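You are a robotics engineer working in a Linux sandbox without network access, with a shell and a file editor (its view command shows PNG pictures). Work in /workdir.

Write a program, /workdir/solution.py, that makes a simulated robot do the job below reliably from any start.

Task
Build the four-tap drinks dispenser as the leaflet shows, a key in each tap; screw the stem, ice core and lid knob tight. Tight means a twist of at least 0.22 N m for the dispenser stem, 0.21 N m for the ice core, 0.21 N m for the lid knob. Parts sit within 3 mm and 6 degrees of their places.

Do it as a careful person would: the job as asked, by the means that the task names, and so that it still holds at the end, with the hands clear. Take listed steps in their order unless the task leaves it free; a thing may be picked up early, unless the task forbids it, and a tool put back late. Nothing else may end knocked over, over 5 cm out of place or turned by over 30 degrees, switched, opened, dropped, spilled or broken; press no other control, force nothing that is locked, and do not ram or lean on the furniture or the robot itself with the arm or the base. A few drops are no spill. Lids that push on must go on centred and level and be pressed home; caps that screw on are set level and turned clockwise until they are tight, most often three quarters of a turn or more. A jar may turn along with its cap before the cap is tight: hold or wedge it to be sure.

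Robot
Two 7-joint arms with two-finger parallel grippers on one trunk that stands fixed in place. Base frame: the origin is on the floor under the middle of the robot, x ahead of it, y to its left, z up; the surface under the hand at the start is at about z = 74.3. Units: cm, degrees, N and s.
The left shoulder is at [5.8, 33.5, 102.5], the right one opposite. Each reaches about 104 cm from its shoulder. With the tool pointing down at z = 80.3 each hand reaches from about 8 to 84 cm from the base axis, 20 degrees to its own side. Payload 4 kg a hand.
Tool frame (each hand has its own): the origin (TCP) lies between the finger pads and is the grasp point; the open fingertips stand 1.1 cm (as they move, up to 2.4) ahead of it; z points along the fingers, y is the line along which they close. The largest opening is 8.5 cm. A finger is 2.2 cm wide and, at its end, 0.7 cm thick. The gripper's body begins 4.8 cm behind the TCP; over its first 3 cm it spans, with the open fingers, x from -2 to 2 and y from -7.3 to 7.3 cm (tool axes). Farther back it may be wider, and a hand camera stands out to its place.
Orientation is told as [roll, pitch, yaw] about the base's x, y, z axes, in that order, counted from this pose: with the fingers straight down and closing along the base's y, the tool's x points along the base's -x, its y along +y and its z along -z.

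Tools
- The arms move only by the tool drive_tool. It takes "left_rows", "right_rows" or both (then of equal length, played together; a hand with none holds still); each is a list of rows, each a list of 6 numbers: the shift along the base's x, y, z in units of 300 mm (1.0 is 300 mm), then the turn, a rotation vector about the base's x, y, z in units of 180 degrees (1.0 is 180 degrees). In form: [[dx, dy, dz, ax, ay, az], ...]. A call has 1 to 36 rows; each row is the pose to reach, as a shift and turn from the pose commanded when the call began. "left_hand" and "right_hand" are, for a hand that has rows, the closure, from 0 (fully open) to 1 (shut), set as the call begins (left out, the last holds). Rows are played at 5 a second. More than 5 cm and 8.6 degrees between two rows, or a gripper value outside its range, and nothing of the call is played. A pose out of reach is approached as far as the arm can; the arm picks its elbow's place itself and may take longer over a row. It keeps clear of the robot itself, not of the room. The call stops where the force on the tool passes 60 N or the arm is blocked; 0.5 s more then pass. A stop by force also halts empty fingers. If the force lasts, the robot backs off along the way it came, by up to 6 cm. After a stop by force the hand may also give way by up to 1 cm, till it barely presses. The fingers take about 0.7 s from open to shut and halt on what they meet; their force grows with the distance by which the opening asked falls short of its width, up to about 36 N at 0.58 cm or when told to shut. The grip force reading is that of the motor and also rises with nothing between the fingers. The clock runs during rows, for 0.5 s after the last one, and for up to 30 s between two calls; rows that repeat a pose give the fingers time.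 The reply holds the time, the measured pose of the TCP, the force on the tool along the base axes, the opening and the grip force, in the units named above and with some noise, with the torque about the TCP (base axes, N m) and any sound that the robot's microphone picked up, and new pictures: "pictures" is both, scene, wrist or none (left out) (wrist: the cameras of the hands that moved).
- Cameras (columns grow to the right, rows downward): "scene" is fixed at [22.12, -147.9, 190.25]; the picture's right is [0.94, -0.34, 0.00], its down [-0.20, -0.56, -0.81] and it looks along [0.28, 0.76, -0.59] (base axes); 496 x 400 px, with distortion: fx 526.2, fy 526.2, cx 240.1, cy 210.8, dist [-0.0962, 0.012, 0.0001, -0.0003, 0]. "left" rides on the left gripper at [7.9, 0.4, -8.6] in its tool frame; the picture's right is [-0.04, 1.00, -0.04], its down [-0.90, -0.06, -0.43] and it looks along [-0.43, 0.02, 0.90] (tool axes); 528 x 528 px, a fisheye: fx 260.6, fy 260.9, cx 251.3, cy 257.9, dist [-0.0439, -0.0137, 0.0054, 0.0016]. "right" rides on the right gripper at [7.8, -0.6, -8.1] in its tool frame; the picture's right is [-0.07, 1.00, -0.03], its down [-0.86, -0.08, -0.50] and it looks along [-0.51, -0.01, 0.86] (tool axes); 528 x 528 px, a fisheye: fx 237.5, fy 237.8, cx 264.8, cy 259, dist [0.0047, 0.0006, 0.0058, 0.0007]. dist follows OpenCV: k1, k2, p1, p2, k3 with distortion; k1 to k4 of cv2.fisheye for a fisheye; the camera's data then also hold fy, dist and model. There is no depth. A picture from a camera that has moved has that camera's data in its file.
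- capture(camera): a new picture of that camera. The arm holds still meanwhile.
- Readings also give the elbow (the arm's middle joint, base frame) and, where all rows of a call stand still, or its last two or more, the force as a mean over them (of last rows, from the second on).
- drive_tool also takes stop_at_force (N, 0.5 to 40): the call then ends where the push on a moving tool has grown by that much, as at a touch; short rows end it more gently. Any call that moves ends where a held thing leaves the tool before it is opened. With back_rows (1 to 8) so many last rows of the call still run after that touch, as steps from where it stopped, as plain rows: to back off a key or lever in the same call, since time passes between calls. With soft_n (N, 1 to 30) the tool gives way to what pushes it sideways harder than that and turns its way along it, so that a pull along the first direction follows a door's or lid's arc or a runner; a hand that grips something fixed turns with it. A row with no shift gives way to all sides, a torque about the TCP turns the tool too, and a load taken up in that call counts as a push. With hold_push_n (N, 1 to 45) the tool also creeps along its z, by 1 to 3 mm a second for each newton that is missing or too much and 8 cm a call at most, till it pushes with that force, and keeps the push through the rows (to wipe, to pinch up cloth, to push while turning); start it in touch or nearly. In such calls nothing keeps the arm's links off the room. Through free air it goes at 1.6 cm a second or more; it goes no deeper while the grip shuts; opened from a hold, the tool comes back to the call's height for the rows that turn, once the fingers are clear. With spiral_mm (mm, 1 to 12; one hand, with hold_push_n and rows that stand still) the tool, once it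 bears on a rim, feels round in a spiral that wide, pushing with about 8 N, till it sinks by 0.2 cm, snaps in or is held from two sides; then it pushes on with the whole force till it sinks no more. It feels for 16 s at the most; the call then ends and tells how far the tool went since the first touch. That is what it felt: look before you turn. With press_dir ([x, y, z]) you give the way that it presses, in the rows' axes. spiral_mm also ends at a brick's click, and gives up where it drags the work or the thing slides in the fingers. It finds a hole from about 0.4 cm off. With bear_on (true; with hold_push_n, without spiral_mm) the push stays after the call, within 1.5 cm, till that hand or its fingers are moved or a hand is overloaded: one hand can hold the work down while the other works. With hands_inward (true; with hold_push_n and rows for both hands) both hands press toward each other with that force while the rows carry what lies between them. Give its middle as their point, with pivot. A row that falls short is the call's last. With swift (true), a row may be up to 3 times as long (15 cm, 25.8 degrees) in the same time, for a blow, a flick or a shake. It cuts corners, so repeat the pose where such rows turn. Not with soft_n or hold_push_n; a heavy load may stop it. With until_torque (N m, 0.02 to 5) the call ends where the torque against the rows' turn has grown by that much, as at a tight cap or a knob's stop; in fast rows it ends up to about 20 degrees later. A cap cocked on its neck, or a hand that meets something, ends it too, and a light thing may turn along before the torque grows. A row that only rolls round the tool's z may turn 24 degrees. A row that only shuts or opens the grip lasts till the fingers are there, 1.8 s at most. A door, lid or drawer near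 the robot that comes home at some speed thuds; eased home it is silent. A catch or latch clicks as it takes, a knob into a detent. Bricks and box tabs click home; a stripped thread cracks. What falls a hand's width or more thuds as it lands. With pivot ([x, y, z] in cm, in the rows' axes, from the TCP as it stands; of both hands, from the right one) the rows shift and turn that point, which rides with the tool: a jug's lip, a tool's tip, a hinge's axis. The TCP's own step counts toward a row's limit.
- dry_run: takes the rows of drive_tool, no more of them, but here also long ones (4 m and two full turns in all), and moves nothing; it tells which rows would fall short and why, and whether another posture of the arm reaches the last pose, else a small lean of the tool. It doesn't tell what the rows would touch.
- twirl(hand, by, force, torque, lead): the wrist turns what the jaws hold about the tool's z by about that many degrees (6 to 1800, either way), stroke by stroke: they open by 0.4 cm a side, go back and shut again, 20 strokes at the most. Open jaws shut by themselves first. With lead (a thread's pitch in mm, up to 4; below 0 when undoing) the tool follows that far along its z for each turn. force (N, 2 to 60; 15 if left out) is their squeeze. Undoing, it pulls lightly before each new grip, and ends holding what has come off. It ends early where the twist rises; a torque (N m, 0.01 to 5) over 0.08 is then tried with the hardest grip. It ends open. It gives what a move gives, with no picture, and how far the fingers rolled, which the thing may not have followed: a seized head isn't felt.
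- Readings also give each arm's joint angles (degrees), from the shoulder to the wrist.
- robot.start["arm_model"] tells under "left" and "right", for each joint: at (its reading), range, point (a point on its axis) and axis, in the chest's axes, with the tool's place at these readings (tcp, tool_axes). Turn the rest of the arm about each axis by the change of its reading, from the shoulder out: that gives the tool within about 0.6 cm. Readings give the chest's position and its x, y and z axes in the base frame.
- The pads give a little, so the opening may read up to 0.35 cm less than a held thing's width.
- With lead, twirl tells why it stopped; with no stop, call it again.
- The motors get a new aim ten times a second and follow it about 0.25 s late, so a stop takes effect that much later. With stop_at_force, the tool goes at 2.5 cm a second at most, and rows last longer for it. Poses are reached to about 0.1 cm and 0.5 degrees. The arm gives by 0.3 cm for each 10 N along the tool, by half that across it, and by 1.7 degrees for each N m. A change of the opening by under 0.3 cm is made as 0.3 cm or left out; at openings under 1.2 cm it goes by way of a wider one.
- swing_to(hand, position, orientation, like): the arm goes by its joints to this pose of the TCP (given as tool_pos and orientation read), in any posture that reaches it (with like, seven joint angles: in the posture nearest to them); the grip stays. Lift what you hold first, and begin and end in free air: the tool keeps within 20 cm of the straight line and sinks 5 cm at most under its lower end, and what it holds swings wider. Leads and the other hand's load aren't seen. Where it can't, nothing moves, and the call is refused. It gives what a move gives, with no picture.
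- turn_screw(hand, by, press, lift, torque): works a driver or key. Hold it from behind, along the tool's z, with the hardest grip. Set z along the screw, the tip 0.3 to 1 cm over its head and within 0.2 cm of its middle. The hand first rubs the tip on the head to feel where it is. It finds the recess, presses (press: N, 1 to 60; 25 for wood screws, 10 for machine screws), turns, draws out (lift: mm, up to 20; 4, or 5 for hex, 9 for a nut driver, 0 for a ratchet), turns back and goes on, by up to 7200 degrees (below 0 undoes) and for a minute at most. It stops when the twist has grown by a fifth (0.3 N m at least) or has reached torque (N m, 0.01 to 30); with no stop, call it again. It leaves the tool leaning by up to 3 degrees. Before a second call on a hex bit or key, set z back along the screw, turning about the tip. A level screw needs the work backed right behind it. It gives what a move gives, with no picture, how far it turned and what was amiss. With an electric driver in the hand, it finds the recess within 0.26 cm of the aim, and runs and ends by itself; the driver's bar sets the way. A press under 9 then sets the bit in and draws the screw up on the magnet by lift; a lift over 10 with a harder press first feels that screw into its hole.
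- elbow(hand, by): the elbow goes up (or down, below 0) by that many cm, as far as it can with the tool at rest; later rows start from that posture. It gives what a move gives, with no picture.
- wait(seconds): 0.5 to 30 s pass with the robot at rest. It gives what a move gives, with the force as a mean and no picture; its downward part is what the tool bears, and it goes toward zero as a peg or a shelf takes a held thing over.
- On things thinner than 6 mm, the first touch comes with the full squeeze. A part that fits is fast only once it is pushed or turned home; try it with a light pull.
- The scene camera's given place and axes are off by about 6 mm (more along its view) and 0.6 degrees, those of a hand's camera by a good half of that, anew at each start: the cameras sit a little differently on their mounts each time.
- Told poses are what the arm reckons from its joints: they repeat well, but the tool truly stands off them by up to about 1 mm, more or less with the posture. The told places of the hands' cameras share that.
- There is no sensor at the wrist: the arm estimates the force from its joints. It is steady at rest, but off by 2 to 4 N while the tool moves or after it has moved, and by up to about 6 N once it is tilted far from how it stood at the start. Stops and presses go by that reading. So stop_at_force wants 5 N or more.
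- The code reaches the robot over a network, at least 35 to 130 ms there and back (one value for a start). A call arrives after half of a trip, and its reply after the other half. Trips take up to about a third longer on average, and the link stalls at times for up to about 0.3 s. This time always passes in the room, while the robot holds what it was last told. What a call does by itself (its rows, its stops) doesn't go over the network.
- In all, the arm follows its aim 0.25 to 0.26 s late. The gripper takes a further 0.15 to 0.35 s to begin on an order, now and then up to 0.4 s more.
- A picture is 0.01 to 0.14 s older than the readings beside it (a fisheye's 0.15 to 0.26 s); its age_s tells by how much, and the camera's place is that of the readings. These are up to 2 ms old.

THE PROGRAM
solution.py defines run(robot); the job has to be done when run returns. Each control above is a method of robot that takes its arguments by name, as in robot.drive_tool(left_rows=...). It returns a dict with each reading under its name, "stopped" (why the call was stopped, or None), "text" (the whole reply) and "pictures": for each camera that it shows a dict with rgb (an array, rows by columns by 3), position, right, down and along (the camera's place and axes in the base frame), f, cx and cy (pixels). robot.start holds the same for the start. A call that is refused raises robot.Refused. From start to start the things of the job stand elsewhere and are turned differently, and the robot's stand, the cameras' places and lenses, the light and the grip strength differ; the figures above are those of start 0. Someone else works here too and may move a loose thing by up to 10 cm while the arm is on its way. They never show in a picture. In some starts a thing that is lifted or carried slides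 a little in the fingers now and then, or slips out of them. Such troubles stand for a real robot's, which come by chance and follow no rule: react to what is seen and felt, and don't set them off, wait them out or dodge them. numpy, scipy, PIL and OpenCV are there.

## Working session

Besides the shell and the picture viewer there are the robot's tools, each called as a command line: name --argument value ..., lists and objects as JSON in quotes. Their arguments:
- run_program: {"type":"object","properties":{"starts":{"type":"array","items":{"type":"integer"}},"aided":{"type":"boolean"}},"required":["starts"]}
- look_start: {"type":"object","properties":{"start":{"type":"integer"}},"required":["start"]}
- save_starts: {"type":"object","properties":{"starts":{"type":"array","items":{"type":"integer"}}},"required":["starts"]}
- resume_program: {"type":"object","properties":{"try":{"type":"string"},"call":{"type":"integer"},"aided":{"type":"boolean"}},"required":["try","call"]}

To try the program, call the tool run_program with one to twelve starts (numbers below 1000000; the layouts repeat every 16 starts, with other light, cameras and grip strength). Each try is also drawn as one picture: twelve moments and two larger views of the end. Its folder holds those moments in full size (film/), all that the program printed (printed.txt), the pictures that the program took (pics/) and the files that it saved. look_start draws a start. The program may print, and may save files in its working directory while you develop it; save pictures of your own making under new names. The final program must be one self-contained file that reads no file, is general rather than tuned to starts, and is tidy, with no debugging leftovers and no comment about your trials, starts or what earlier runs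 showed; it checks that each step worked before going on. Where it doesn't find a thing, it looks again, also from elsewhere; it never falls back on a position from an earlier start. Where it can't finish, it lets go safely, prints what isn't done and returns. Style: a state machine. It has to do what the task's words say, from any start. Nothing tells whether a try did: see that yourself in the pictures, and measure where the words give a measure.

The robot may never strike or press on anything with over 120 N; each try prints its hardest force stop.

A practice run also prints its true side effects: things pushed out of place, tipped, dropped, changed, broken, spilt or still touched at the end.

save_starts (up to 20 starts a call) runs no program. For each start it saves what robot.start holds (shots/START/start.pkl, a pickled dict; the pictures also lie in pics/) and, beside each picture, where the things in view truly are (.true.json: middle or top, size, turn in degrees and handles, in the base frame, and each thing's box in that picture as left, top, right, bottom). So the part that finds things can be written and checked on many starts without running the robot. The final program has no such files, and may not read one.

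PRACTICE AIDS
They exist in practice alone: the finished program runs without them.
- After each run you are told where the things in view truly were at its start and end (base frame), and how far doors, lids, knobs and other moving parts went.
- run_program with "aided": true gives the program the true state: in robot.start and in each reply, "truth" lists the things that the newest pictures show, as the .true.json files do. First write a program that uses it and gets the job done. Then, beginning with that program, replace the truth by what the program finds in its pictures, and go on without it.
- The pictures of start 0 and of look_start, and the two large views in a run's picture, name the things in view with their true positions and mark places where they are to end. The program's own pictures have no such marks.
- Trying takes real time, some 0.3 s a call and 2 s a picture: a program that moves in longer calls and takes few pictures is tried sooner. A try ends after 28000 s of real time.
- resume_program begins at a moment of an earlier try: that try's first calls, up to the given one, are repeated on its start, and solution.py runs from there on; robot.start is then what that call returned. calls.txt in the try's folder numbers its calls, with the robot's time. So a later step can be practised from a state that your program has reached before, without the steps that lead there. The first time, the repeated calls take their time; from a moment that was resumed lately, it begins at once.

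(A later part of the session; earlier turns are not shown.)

View /workdir/pics/m.png

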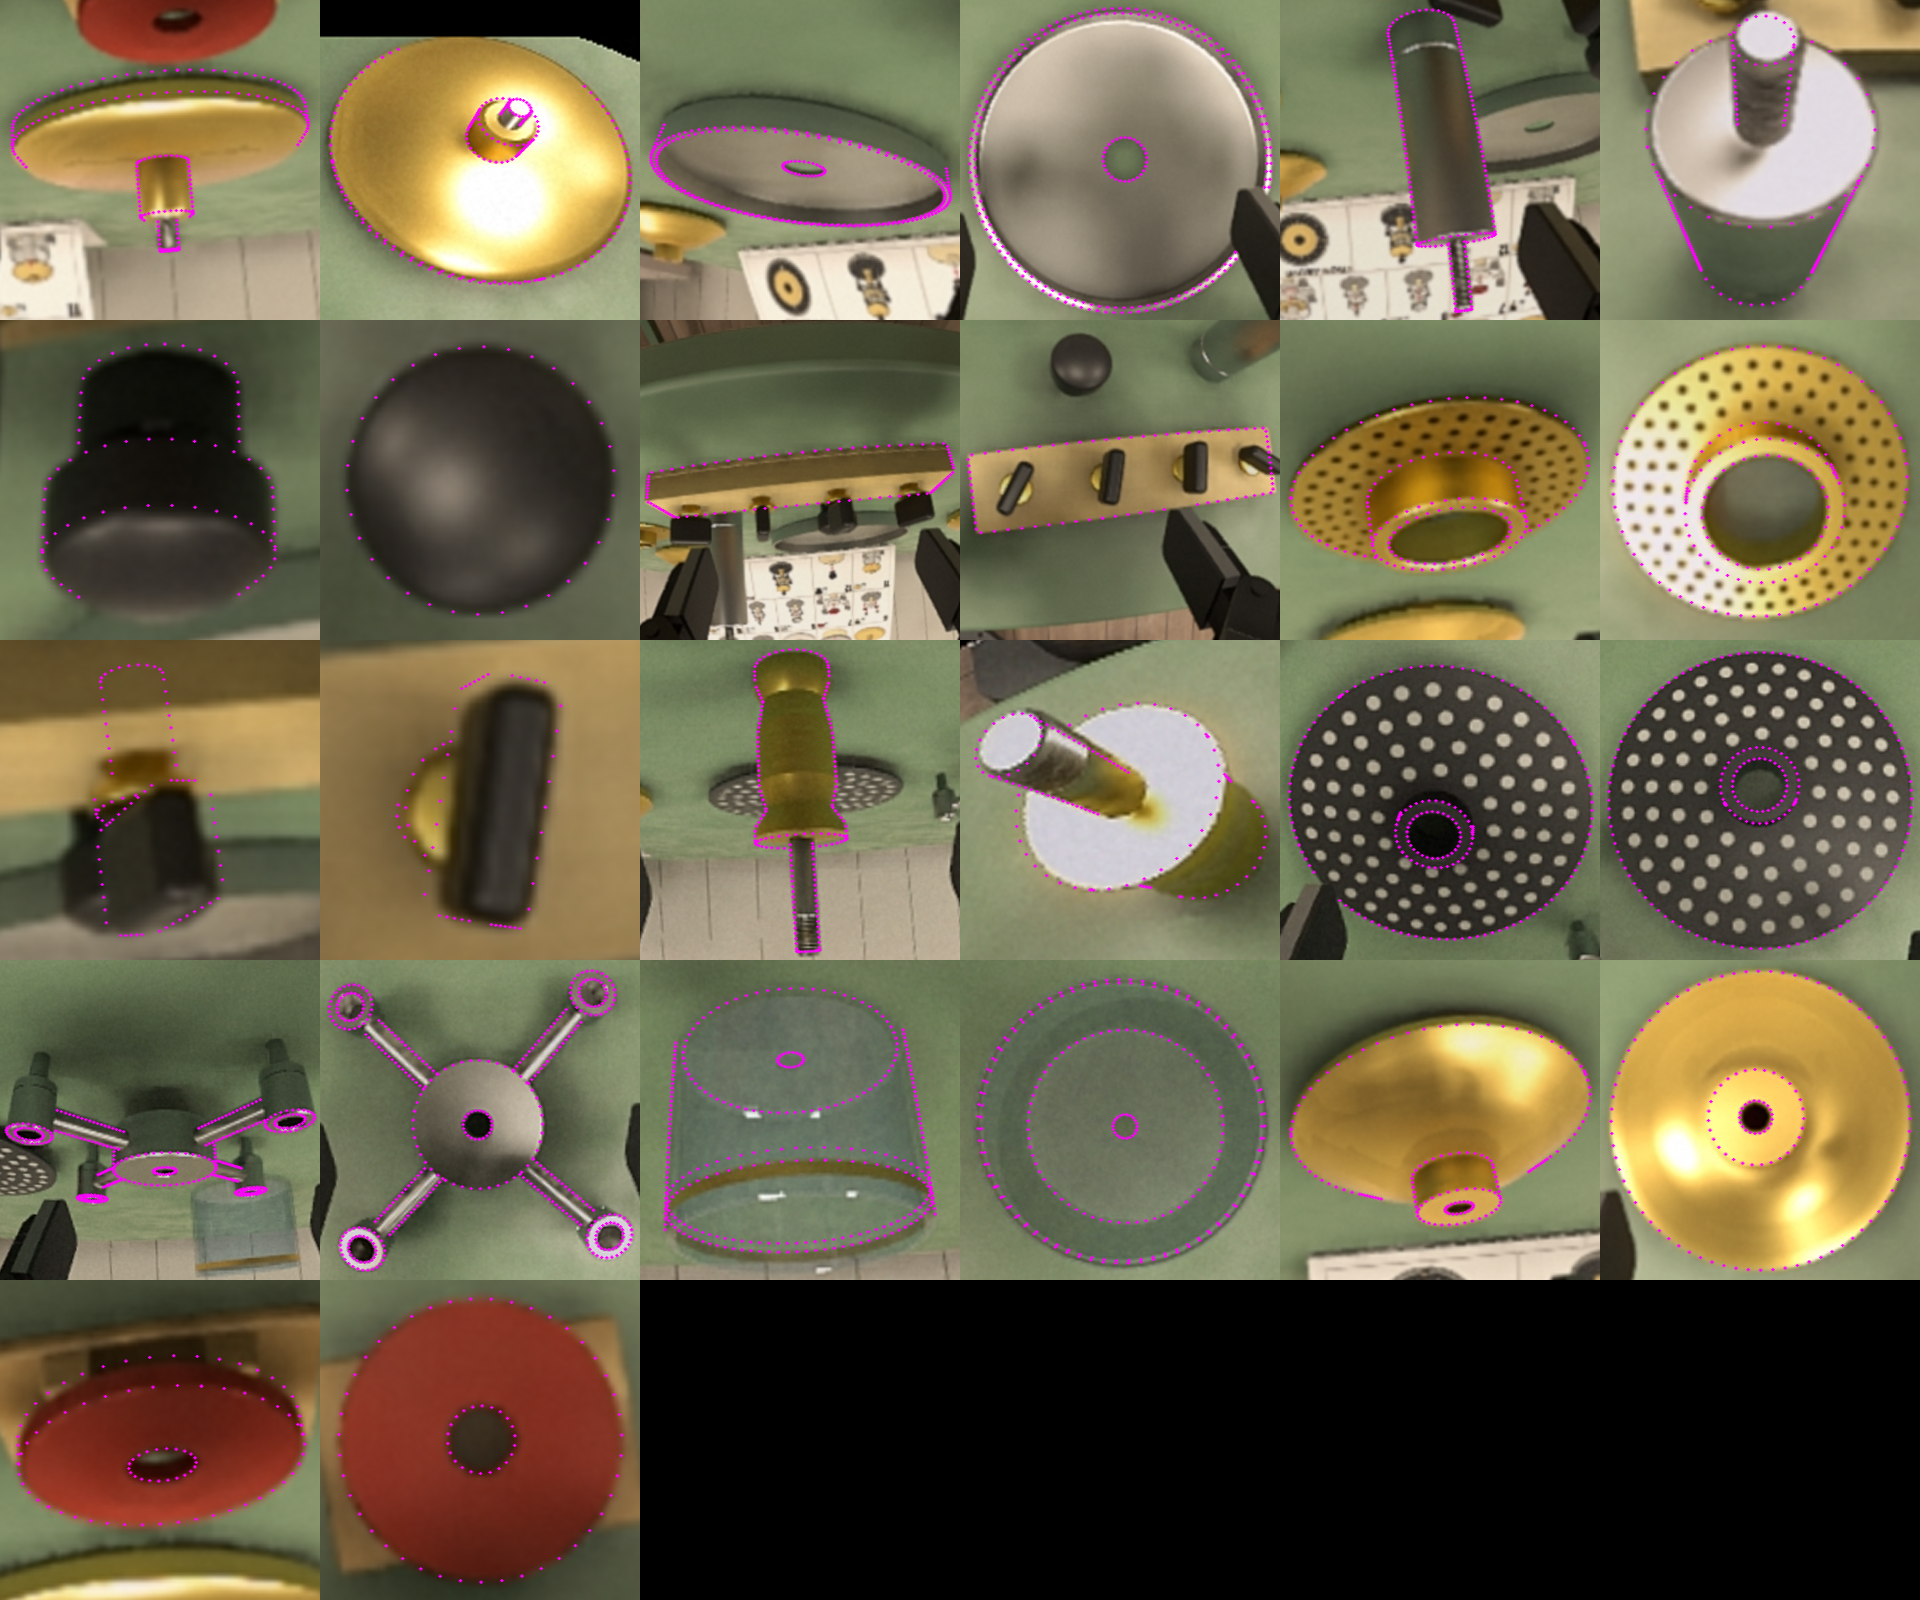

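```bash
cd /workdir && ls -la . dev dev/src && cat dev/build.sh
```

```text
.:
total 40
drwxr-xr-x  7 agent agent 4096 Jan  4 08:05 .
drwxr-xr-x 22 root  root  4096 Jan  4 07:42 ..
drwxr-xr-x  3 agent agent 4096 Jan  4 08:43 dev
drwxr-xr-x  2 agent agent 4096 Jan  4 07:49 pics
drwxr-xr-x 20 agent agent 4096 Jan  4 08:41 runs
drwxr-xr-x 18 agent agent 4096 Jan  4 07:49 shots
-rw-r--r--  1 agent agent 5935 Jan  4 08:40 solution.py
drwxr-xr-x  3 agent agent 4096 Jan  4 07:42 start0

dev:
total 84
drwxr-xr-x 3 agent agent  4096 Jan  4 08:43 .
drwxr-xr-x 7 agent agent  4096 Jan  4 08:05 ..
-rw-r--r-- 1 agent agent  3902 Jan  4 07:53 base.py
-rwxr-xr-x 1 agent agent    55 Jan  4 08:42 build.sh
-rw-r--r-- 1 agent agent  2617 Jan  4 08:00 cal0.py
-rw-r--r-- 1 agent agent  1758 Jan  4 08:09 cal1.py
-rw-r--r-- 1 agent agent  3655 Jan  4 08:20 exp.py
-rw-r--r-- 1 agent agent  2343 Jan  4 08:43 lab.py
-rw-r--r-- 1 agent agent   325 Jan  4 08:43 mount0.pkl
-rw-r--r-- 1 agent agent 27274 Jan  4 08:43 sol.py
drwxr-xr-x 2 agent agent  4096 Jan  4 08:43 src
-rw-r--r-- 1 agent agent  1272 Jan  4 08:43 t_cal.py
-rw-r--r-- 1 agent agent  1210 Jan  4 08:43 t_model.py
-rw-r--r-- 1 agent agent   270 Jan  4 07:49 truth.py
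-rw-r--r-- 1 agent agent  2052 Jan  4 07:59 vw.py

dev/src:
total 44
drwxr-xr-x 2 agent agent  4096 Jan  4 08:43 .
drwxr-xr-x 3 agent agent  4096 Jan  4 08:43 ..
-rw-r--r-- 1 agent agent  4292 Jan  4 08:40 10_geometry.py
-rw-r--r-- 1 agent agent  3790 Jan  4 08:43 20_camera.py
-rw-r--r-- 1 agent agent  8264 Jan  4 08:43 30_shapes.py
-rw-r--r-- 1 agent agent 10928 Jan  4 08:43 40_fit.py
#!/bin/sh
cd /workdir && cat dev/src/*.py > dev/sol.py
```

```bash
cd /workdir && cat dev/src/10_geometry.py dev/src/20_camera.py dev/src/30_shapes.py
```

```text
"""Builds the four-tap drinks dispenser in the leaflet's order.

The hand cameras find each part by fitting a model of its shape to the edges
in their pictures. A state machine takes every part through find, grasp, carry,
insert, screw, release and check. Lengths are in cm, angles in degrees, and
poses are 4 x 4 matrices in the base frame unless a name says otherwise.
"""
import math
from dataclasses import dataclass, field
from functools import lru_cache
from itertools import product

import cv2
import numpy as np
from scipy import ndimage
from scipy.optimize import least_squares
from scipy.spatial import cKDTree
from scipy.spatial.transform import Rotation

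UP = np.array([0.0, 0.0, 1.0])
FINGERS_DOWN = np.diag([-1.0, 1.0, -1.0])


class Setback(Exception):
    """A step did not work and has to be tried anew."""


class Slipped(Setback):
    """The held part has left the fingers."""


# ---------------------------------------------------------------- geometry

def unit(v):
    return v / (np.linalg.norm(v, axis=-1, keepdims=True) + 1e-12)


def wrap(angle, period=360.0):
    return (angle + period / 2) % period - period / 2


def heading(angle):
    return np.array([math.cos(math.radians(angle)), math.sin(math.radians(angle)), 0.0])


def bearing(v):
    return math.degrees(math.atan2(v[1], v[0]))


def turn(vector):
    return Rotation.from_rotvec(vector, degrees=True).as_matrix()


def turn_vector(matrix):
    return Rotation.from_matrix(matrix).as_rotvec(degrees=True)


def frame(position=(0, 0, 0), rotation=None):
    pose = np.eye(4)
    pose[:3, 3] = position
    if rotation is not None:
        pose[:3, :3] = rotation
    return pose


def place(pose, points):
    return np.asarray(points, float) @ pose[:3, :3].T + pose[:3, 3]


def shifted(pose, by):
    return frame(by) @ pose


def turned(pose, vector, about=None):
    """The pose turned by a rotation vector about a point, by default its origin."""
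    about = pose[:3, 3] if about is None else about
    return frame(about, turn(vector)) @ frame(-about) @ pose


def lean(pose):
    """The angle between the pose's z axis and the vertical."""
    return math.degrees(math.acos(np.clip(pose[2, 2], -1, 1)))


def uprighted(pose):
    return turned(pose, unit(np.cross(pose[:3, 2], UP)) * lean(pose))


def apart(a, b):
    """The level distance between two poses."""
    return float(np.linalg.norm(a[:2, 3] - b[:2, 3]))


def tool_axes(yaw, tilt=0.0):
    """Fingers down, tilted about the closing line so that the camera rises, then yawed."""
    return turn(UP * yaw) @ turn([0, tilt, 0]) @ FINGERS_DOWN


def sample(image, pixels):
    """Interpolated values of an image at an array of (column, row) places."""
    flat = np.asarray(pixels, np.float32).reshape(-1, 2)
    padded = np.resize(flat, (len(flat) // 512 + 1, 512, 2))
    values = cv2.remap(image, padded, None, cv2.INTER_LINEAR)
    return values.reshape(-1, *image.shape[2:])[:len(flat)].reshape(*pixels.shape[:-1], *image.shape[2:])


# ---------------------------------------------------------------- the gripper's shape

FULL_GAP = 8.5
WRIST_BACK = 31.0


def fingertip(gap):
    """How far the fingertips stand ahead of the TCP at this opening."""
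    return math.sqrt(5.715 ** 2 - (gap / 2 - 0.52) ** 2) - 3.27


@lru_cache(maxsize=None)
def hand_balls(gap):
    """Balls (x, y, z, radius) in the tool frame that fill the hand and the wrist."""
    half, tip = gap / 2, fingertip(gap)
    finger = [(x, half + 0.37, tip - z, 0.42) for x in (-0.75, 0, 0.75) for z in np.linspace(0.35, 3.5, 6)]
    finger += [(0, half + 0.7, tip - z, 0.7) for z in (1.4, 2.3, 3.2)]
    for (y0, z0), (y1, z1), xs in (((half + 0.8, tip - 4.5), (1.3, -7.7), (-1.25, 0, 1.25)),
                                   ((half + 2.2, tip - 4.8), (6.0, tip - 9.0), (-0.7, 0.7))):
        finger += [(x, y0 + (y1 - y0) * t, z0 + (z1 - z0) * t, 0.8) for x in xs for t in np.linspace(0, 1, 5)]
    finger += [(0, 0.9, -6.8, 2.1), (0, 3.2, -8.3, 2.0), (6.8, 3.0, -15.3, 2.2)]
    body = [(0, 0, -10.0, 3.2), (-4.2, 0, -10.0, 2.4), (6.8, 0, -15.3, 2.2), (8.2, 0, -9.9, 2.3)]
    body += [(0, 0, -z, 4.2) for z in (12.5, 16, 20, 24)] + [(0, 0, -28, 5.0), (0, 0, -WRIST_BACK, 6.0)]
    return np.array(finger + [(x, -y, z, r) for x, y, z, r in finger] + body)


# ---------------------------------------------------------------- pictures

class View:
    """A hand camera's picture, with the place that it was taken from."""

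    def __init__(self, picture, side, tool, gap, mount):
        self.side, self.tool, self.gap = side, tool, round(gap, 1)
        self.rgb = np.asarray(picture["rgb"], np.float32)
        self.told_eye = np.array(picture["position"], float)
        self.told_axes = np.array([picture["right"], picture["down"], picture["along"]], float)
        self.focal = np.array([picture["f"], picture.get("fy", picture["f"])])
        self.centre = np.array([picture["cx"], picture["cy"]])
        self.lens = np.array(picture["dist"], float)
        self.size = np.array(self.rgb.shape[1::-1])
        self.smooth = cv2.GaussianBlur(self.rgb, (0, 0), 0.6)
        self.grain, self.directions = edge_directions(self.smooth)
        self.remount(mount)

    def remount(self, mount):
        """Correct the told camera place by a shift and a turn in its own axes."""
        self.eye = self.told_eye + mount[:3] @ self.told_axes
        self.axes = turn(mount[3:]) @ self.told_axes

    def _stretch(self, angle):
        a2, k = angle * angle, self.lens
        return 1 + a2 * (k[0] + a2 * (k[1] + a2 * (k[2] + a2 * k[3])))

    def project(self, points):
        q = (points - self.eye) @ self.axes.T
        radius = np.hypot(q[..., 0], q[..., 1]) + 1e-9
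        angle = np.minimum(np.arctan2(radius, q[..., 2]), 1.4)
        return q[..., :2] * (angle * self._stretch(angle) / radius)[..., None] * self.focal + self.centre

    def rays(self, pixels):
        m = (pixels - self.centre) / self.focal
        angle = radius = np.linalg.norm(m, axis=-1, keepdims=True) + 1e-9
        for _ in range(8):
            angle = radius / self._stretch(np.minimum(angle, 1.3))
        return np.concatenate([m * np.sin(angle) / radius, np.cos(angle)], -1) @ self.axes

    def sees(self, points, margin=0.08):
        """Which points lie in the picture and are not hidden by the hand."""
        pixels = self.project(points)
        inside = ((pixels > 4) & (pixels < self.size - 5)).all(-1)
        inside &= np.linalg.norm(pixels - self.centre, axis=-1) < 0.48 * self.size[0]
        balls = hand_balls(self.gap)
        balls = balls[(balls[:, 0] < 5) & (balls[:, 2] > -13)]
        centres = place(self.tool, balls[:, :3]) - self.eye
        reach = np.linalg.norm(points - self.eye, axis=-1, keepdims=True)
        along = (points - self.eye) / reach @ centres.T
        hit = ((centres ** 2).sum(1) - along ** 2 < (balls[:, 3] + margin) ** 2) & (along < reach) & (along > 0)
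        return inside & ~hit.any(-1)

    def clear_mask(self):
        """An image that is 1 where the room shows and 0 on the hand and the lens's rim."""
        coarse = np.stack(np.meshgrid(*[np.arange(1.5, n, 4) for n in self.size]), -1)
        seen = self.sees(self.eye + 40 * self.rays(coarse), margin=0.35)
        return cv2.resize(seen.astype(np.float32), tuple(self.size))


def edge_directions(image, grain=None):
    """The grain of an image and its edge directions, as doubled angles weighted from 0 to 1."""
    gx = cv2.Sobel(image, cv2.CV_32F, 1, 0, scale=0.125)
    gy = cv2.Sobel(image, cv2.CV_32F, 0, 1, scale=0.125)
    xx, xy, yy = (gx * gx).sum(2), (gx * gy).sum(2), (gy * gy).sum(2)
    if grain is None:
        grain = math.sqrt(np.percentile((xx + yy)[image.sum(2) > 150], 35))
    return grain, np.dstack([xx - yy, 2 * xy]) / (xx + yy + (2.0 * grain + 1.5) ** 2)[..., None]


def level_grid(low, high, step, z):
    """Points on a level plane, indexed by x and then y."""
    x, y = np.meshgrid(np.arange(low[0], high[0], step), np.arange(low[1], high[1], step), indexing="ij")
    return np.dstack([x, y, np.full_like(x, z)])


# ---------------------------------------------------------------- shapes

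class Lathe:
    """A turned solid: a closed profile of (radius, height), and its sharp circles."""

    def __init__(self, profile, circles=(), at=np.eye(4), outline=True):
        self.profile = np.array(profile + profile[:1], float)
        self.circles, self.at, self.back = circles, at, np.linalg.inv(at)
        self.outline = outline

    def edges(self, eye):
        """Points on the circles and the outline as seen from the eye, with their tangents."""
        eye = place(self.back, eye)
        points, tangents = [], []
        for r, z in self.circles:
            a = np.linspace(0, 2 * np.pi, int(16 + 12 * r), endpoint=False)
            points.append(np.c_[r * np.cos(a), r * np.sin(a), np.full_like(a, z)])
            tangents.append(np.c_[-np.sin(a), np.cos(a), 0 * a])
        for start, end in zip(self.profile, self.profile[1:]):
            dr, dz = unit(end - start)
            if dz < 0.3 or not self.outline:
                continue
            n = math.ceil(np.linalg.norm(end - start) / 0.2)
            r, z = (start + (end - start) * ((np.arange(n) + 0.5) / n)[:, None]).T
            cosine = (dz * r - dr * (z - eye[2])) / (dz * math.hypot(*eye[:2]) + 1e-9)
            r, z, cosine = (v[np.abs(cosine) < 0.8] for v in (r, z, cosine))
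            for sign in (-1, 1):
                a = math.atan2(eye[1], eye[0]) + sign * np.arccos(cosine)
                points.append(np.c_[r * np.cos(a), r * np.sin(a), z])
                tangents.append(np.c_[dr * np.cos(a), dr * np.sin(a), np.full_like(a, dz)])
        return place(self.at, np.vstack(points)), np.vstack(tangents) @ self.at[:3, :3].T

    def hides(self, points, eye):
        """Which points have this solid between them and the eye."""
        p = place(self.back, points)[:, None]
        d = unit(place(self.back, eye) - p)
        start, step = self.profile[:-1], np.diff(self.profile, axis=0)
        a, b = step[:, 1], -step[:, 0]
        level, slope = a * start[:, 0] + b * (start[:, 1] - p[..., 2]), -b * d[..., 2]
        qa = a * a * (d[..., :2] ** 2).sum(-1) - slope ** 2 + 1e-12
        qb = a * a * (p[..., :2] * d[..., :2]).sum(-1) - level * slope
        qc = a * a * (p[..., :2] ** 2).sum(-1) - level ** 2
        hidden = np.zeros(len(points), bool)
        for sign in (-1, 1):
            t = (sign * np.sqrt(np.maximum(qb * qb - qa * qc, 0)) - qb) / qa
            q = p + t[..., None] * d
            rz = np.stack([np.hypot(q[..., 0], q[..., 1]), q[..., 2]], -1) - start
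            along = np.clip((rz * step).sum(-1) / ((step ** 2).sum(-1) + 1e-12), 0, 1)
            hidden |= ((np.linalg.norm(rz - along[..., None] * step, axis=-1) < 1e-3) & (t > 0.03)).any(1)
        return hidden

    def skin(self):
        """Points spread over the surface."""
        points = []
        for start, end in zip(self.profile, self.profile[1:]):
            for r, z in np.linspace(start, end, math.ceil(np.linalg.norm(end - start) / 1.8), endpoint=False):
                a = np.linspace(0, 2 * np.pi, 4 * math.ceil(0.3 + r), endpoint=False)
                points.append(np.c_[r * np.cos(a), r * np.sin(a), np.full_like(a, z)])
        return place(self.at, np.vstack(points))


class Box:
    """A box about the z axis, given by its half length, half width, bottom and top."""

    def __init__(self, x, y, bottom, top):
        self.middle = UP * (bottom + top) / 2
        self.half = np.array([x, y, (top - bottom) / 2])
        self.circles = ()

    def edges(self, eye):
        points, tangents = [np.zeros((0, 3))], [np.zeros((0, 3))]
        eye = eye - self.middle
        for i, sj, sk in product(range(3), (-1, 1), (-1, 1)):
            j, k = (i + 1) % 3, (i + 2) % 3
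            if (sj * eye[j] > self.half[j]) != (sk * eye[k] > self.half[k]):
                along = np.linspace(0.2 - self.half[i], self.half[i] - 0.2, int(9 * math.sqrt(self.half[i])))
                edge = np.zeros((len(along), 3))
                edge[:, i], edge[:, j], edge[:, k] = along, sj * self.half[j], sk * self.half[k]
                points.append(edge + self.middle)
                tangents.append(np.tile(np.eye(3)[i], (len(along), 1)))
        return np.vstack(points), np.vstack(tangents)

    def hides(self, points, eye):
        d = unit(eye - points) + 1e-9
        ends = np.stack([(self.middle + s * (self.half - 0.02) - points) / d for s in (-1, 1)])
        return ends.max(0).min(1) > np.maximum(ends.min(0).max(1), 0)

    def skin(self):
        return self.middle + np.array(list(product(*[np.linspace(-h, h, 2 + int(h)) for h in self.half])))


class Shape:
    """A part's form at its nominal size: origin under its middle, z along its axis."""

    def __init__(self, *solids, folds=0, see_through=False):
        self.solids, self.folds, self.see_through = solids, folds, see_through
        self.skin = np.vstack([solid.skin() for solid in solids])
        self.radius = float(np.hypot(self.skin[:, 0], self.skin[:, 1]).max())
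        self.height = float(self.skin[:, 2].max())

    def edges(self, eye):
        points, tangents = (np.vstack(v) for v in zip(*[solid.edges(eye) for solid in self.solids]))
        shown = ~self.hides(points, eye)
        return points[shown], tangents[shown]

    def hides(self, points, eye):
        return np.any([solid.hides(points, eye) for solid in self.solids], axis=0) & (not self.see_through)


TAP_RADIUS = 6.85
TAPS = [frame(TAP_RADIUS * heading(a), turn(UP * a)) for a in (0, 90, 180, 270)]

SHAPES = {
    "foot": Shape(Lathe([(0, 0), (6.5, 0), (6.5, 0.8), (6.0, 1.4), (1.13, 1.55), (1.13, 3.9), (0.95, 4.05),
                         (0.4, 4.05), (0.4, 5.4), (0, 5.4)],
                        [(6.5, 0), (6.5, 0.8), (1.13, 1.55), (1.13, 3.9), (0.4, 5.4)])),
    "drip pan": Shape(Lathe([(1.22, 0), (8.1, 0), (8.4, 1.5), (8.1, 1.5), (7.8, 0.3), (1.22, 0.3)],
                            [(8.4, 1.5), (8.1, 1.5), (1.22, 0.3)])),
    "drip grid": Shape(Lathe([(1.25, 0), (7.6, 0), (7.6, 1.15), (1.8, 1.15), (1.8, 2.3), (1.25, 2.3)],
                             [(7.6, 1.15), (1.8, 2.3), (1.25, 2.3)])),
    "stem": Shape(Lathe([(0, 0), (1.58, 0), (1.58, 0.6), (1.25, 1.5), (1.5, 3.0), (1.5, 5.2), (1.25, 6.1),
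                         (1.72, 6.8), (1.72, 7.35), (0.42, 7.35), (0.42, 11.5), (0, 11.5)],
                        [(1.58, 0), (1.72, 7.35), (0.42, 11.5)])),
    "tap ring": Shape(Lathe([(0.54, 1.8), (2.43, 1.8), (2.43, 3.6), (0.54, 3.6)], [(2.43, 3.6), (0.54, 3.6)]),
                      *[Lathe([(0, 0), (0.35, 0), (0.35, 1.3), (0.92, 1.5), (0.92, 3.6), (0.57, 3.6),
                               (0.57, 1.9), (0, 1.9)], [(0.92, 3.6), (0.57, 3.6)], tap, outline=False)
                        for tap in TAPS],
                      *[Lathe([(0, 0.9), (0.4, 0.9), (0.4, 4.4), (0, 4.4)], (),
                              tap @ frame(2.7 * UP, turn([0, -90, 0]))) for tap in TAPS], folds=4),
    "key": Shape(Box(1.22, 0.37, 2.0, 3.55),
                 Lathe([(0, 0), (0.46, 0), (0.46, 1.7), (0.75, 1.7), (0.75, 2.0), (0, 2.0)],
                       [(0.46, 0), (0.75, 2.0)]), folds=2),
    "seal": Shape(Lathe([(0.54, 0), (2.28, 0), (2.28, 0.5), (0.54, 0.5)], [(2.28, 0), (2.28, 0.5), (0.54, 0.5)])),
    "globe": Shape(Lathe([(0.54, 0), (4.8, 0), (4.8, 8.1), (4.45, 8.1), (4.45, 0.5), (0.54, 0.5)],
                         [(4.8, 7.3), (4.8, 6.9), (4.45, 0.5), (0.54, 0.5)]), see_through=True),
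    "ice core": Shape(Lathe([(0, 0), (1.5, 0), (1.5, 9.25), (0.3, 9.25), (0.3, 11.9), (0, 11.9)],
                            [(1.5, 0), (1.5, 9.25), (0.3, 11.9)])),
    "strainer": Shape(Lathe([(1.63, 0), (4.1, 0), (4.1, 0.2), (2.06, 0.2), (2.06, 1.5), (1.63, 1.5)],
                            [(4.1, 0.2), (2.06, 0.2), (2.06, 1.5), (1.63, 1.5)])),
    "lid": Shape(Lathe([(0.45, 0), (4.3, 0), (4.3, 0.6), (5.05, 0.6), (5.05, 0.9), (3.6, 1.8), (1.32, 2.5),
                        (1.32, 3.7), (0.45, 3.7)], [(5.05, 0.9), (1.32, 2.5), (1.32, 3.7), (0.45, 3.7)])),
    "knob": Shape(Lathe([(0, 0), (1.08, 0), (1.08, 1.4), (1.5, 1.7), (1.5, 2.6), (1.1, 2.95), (0, 3.0)],
                        [(1.08, 0), (1.5, 1.7), (1.5, 2.6)])),
    "key block": Shape(Box(8.5, 1.9, 0, 1.7), folds=2),
}
```

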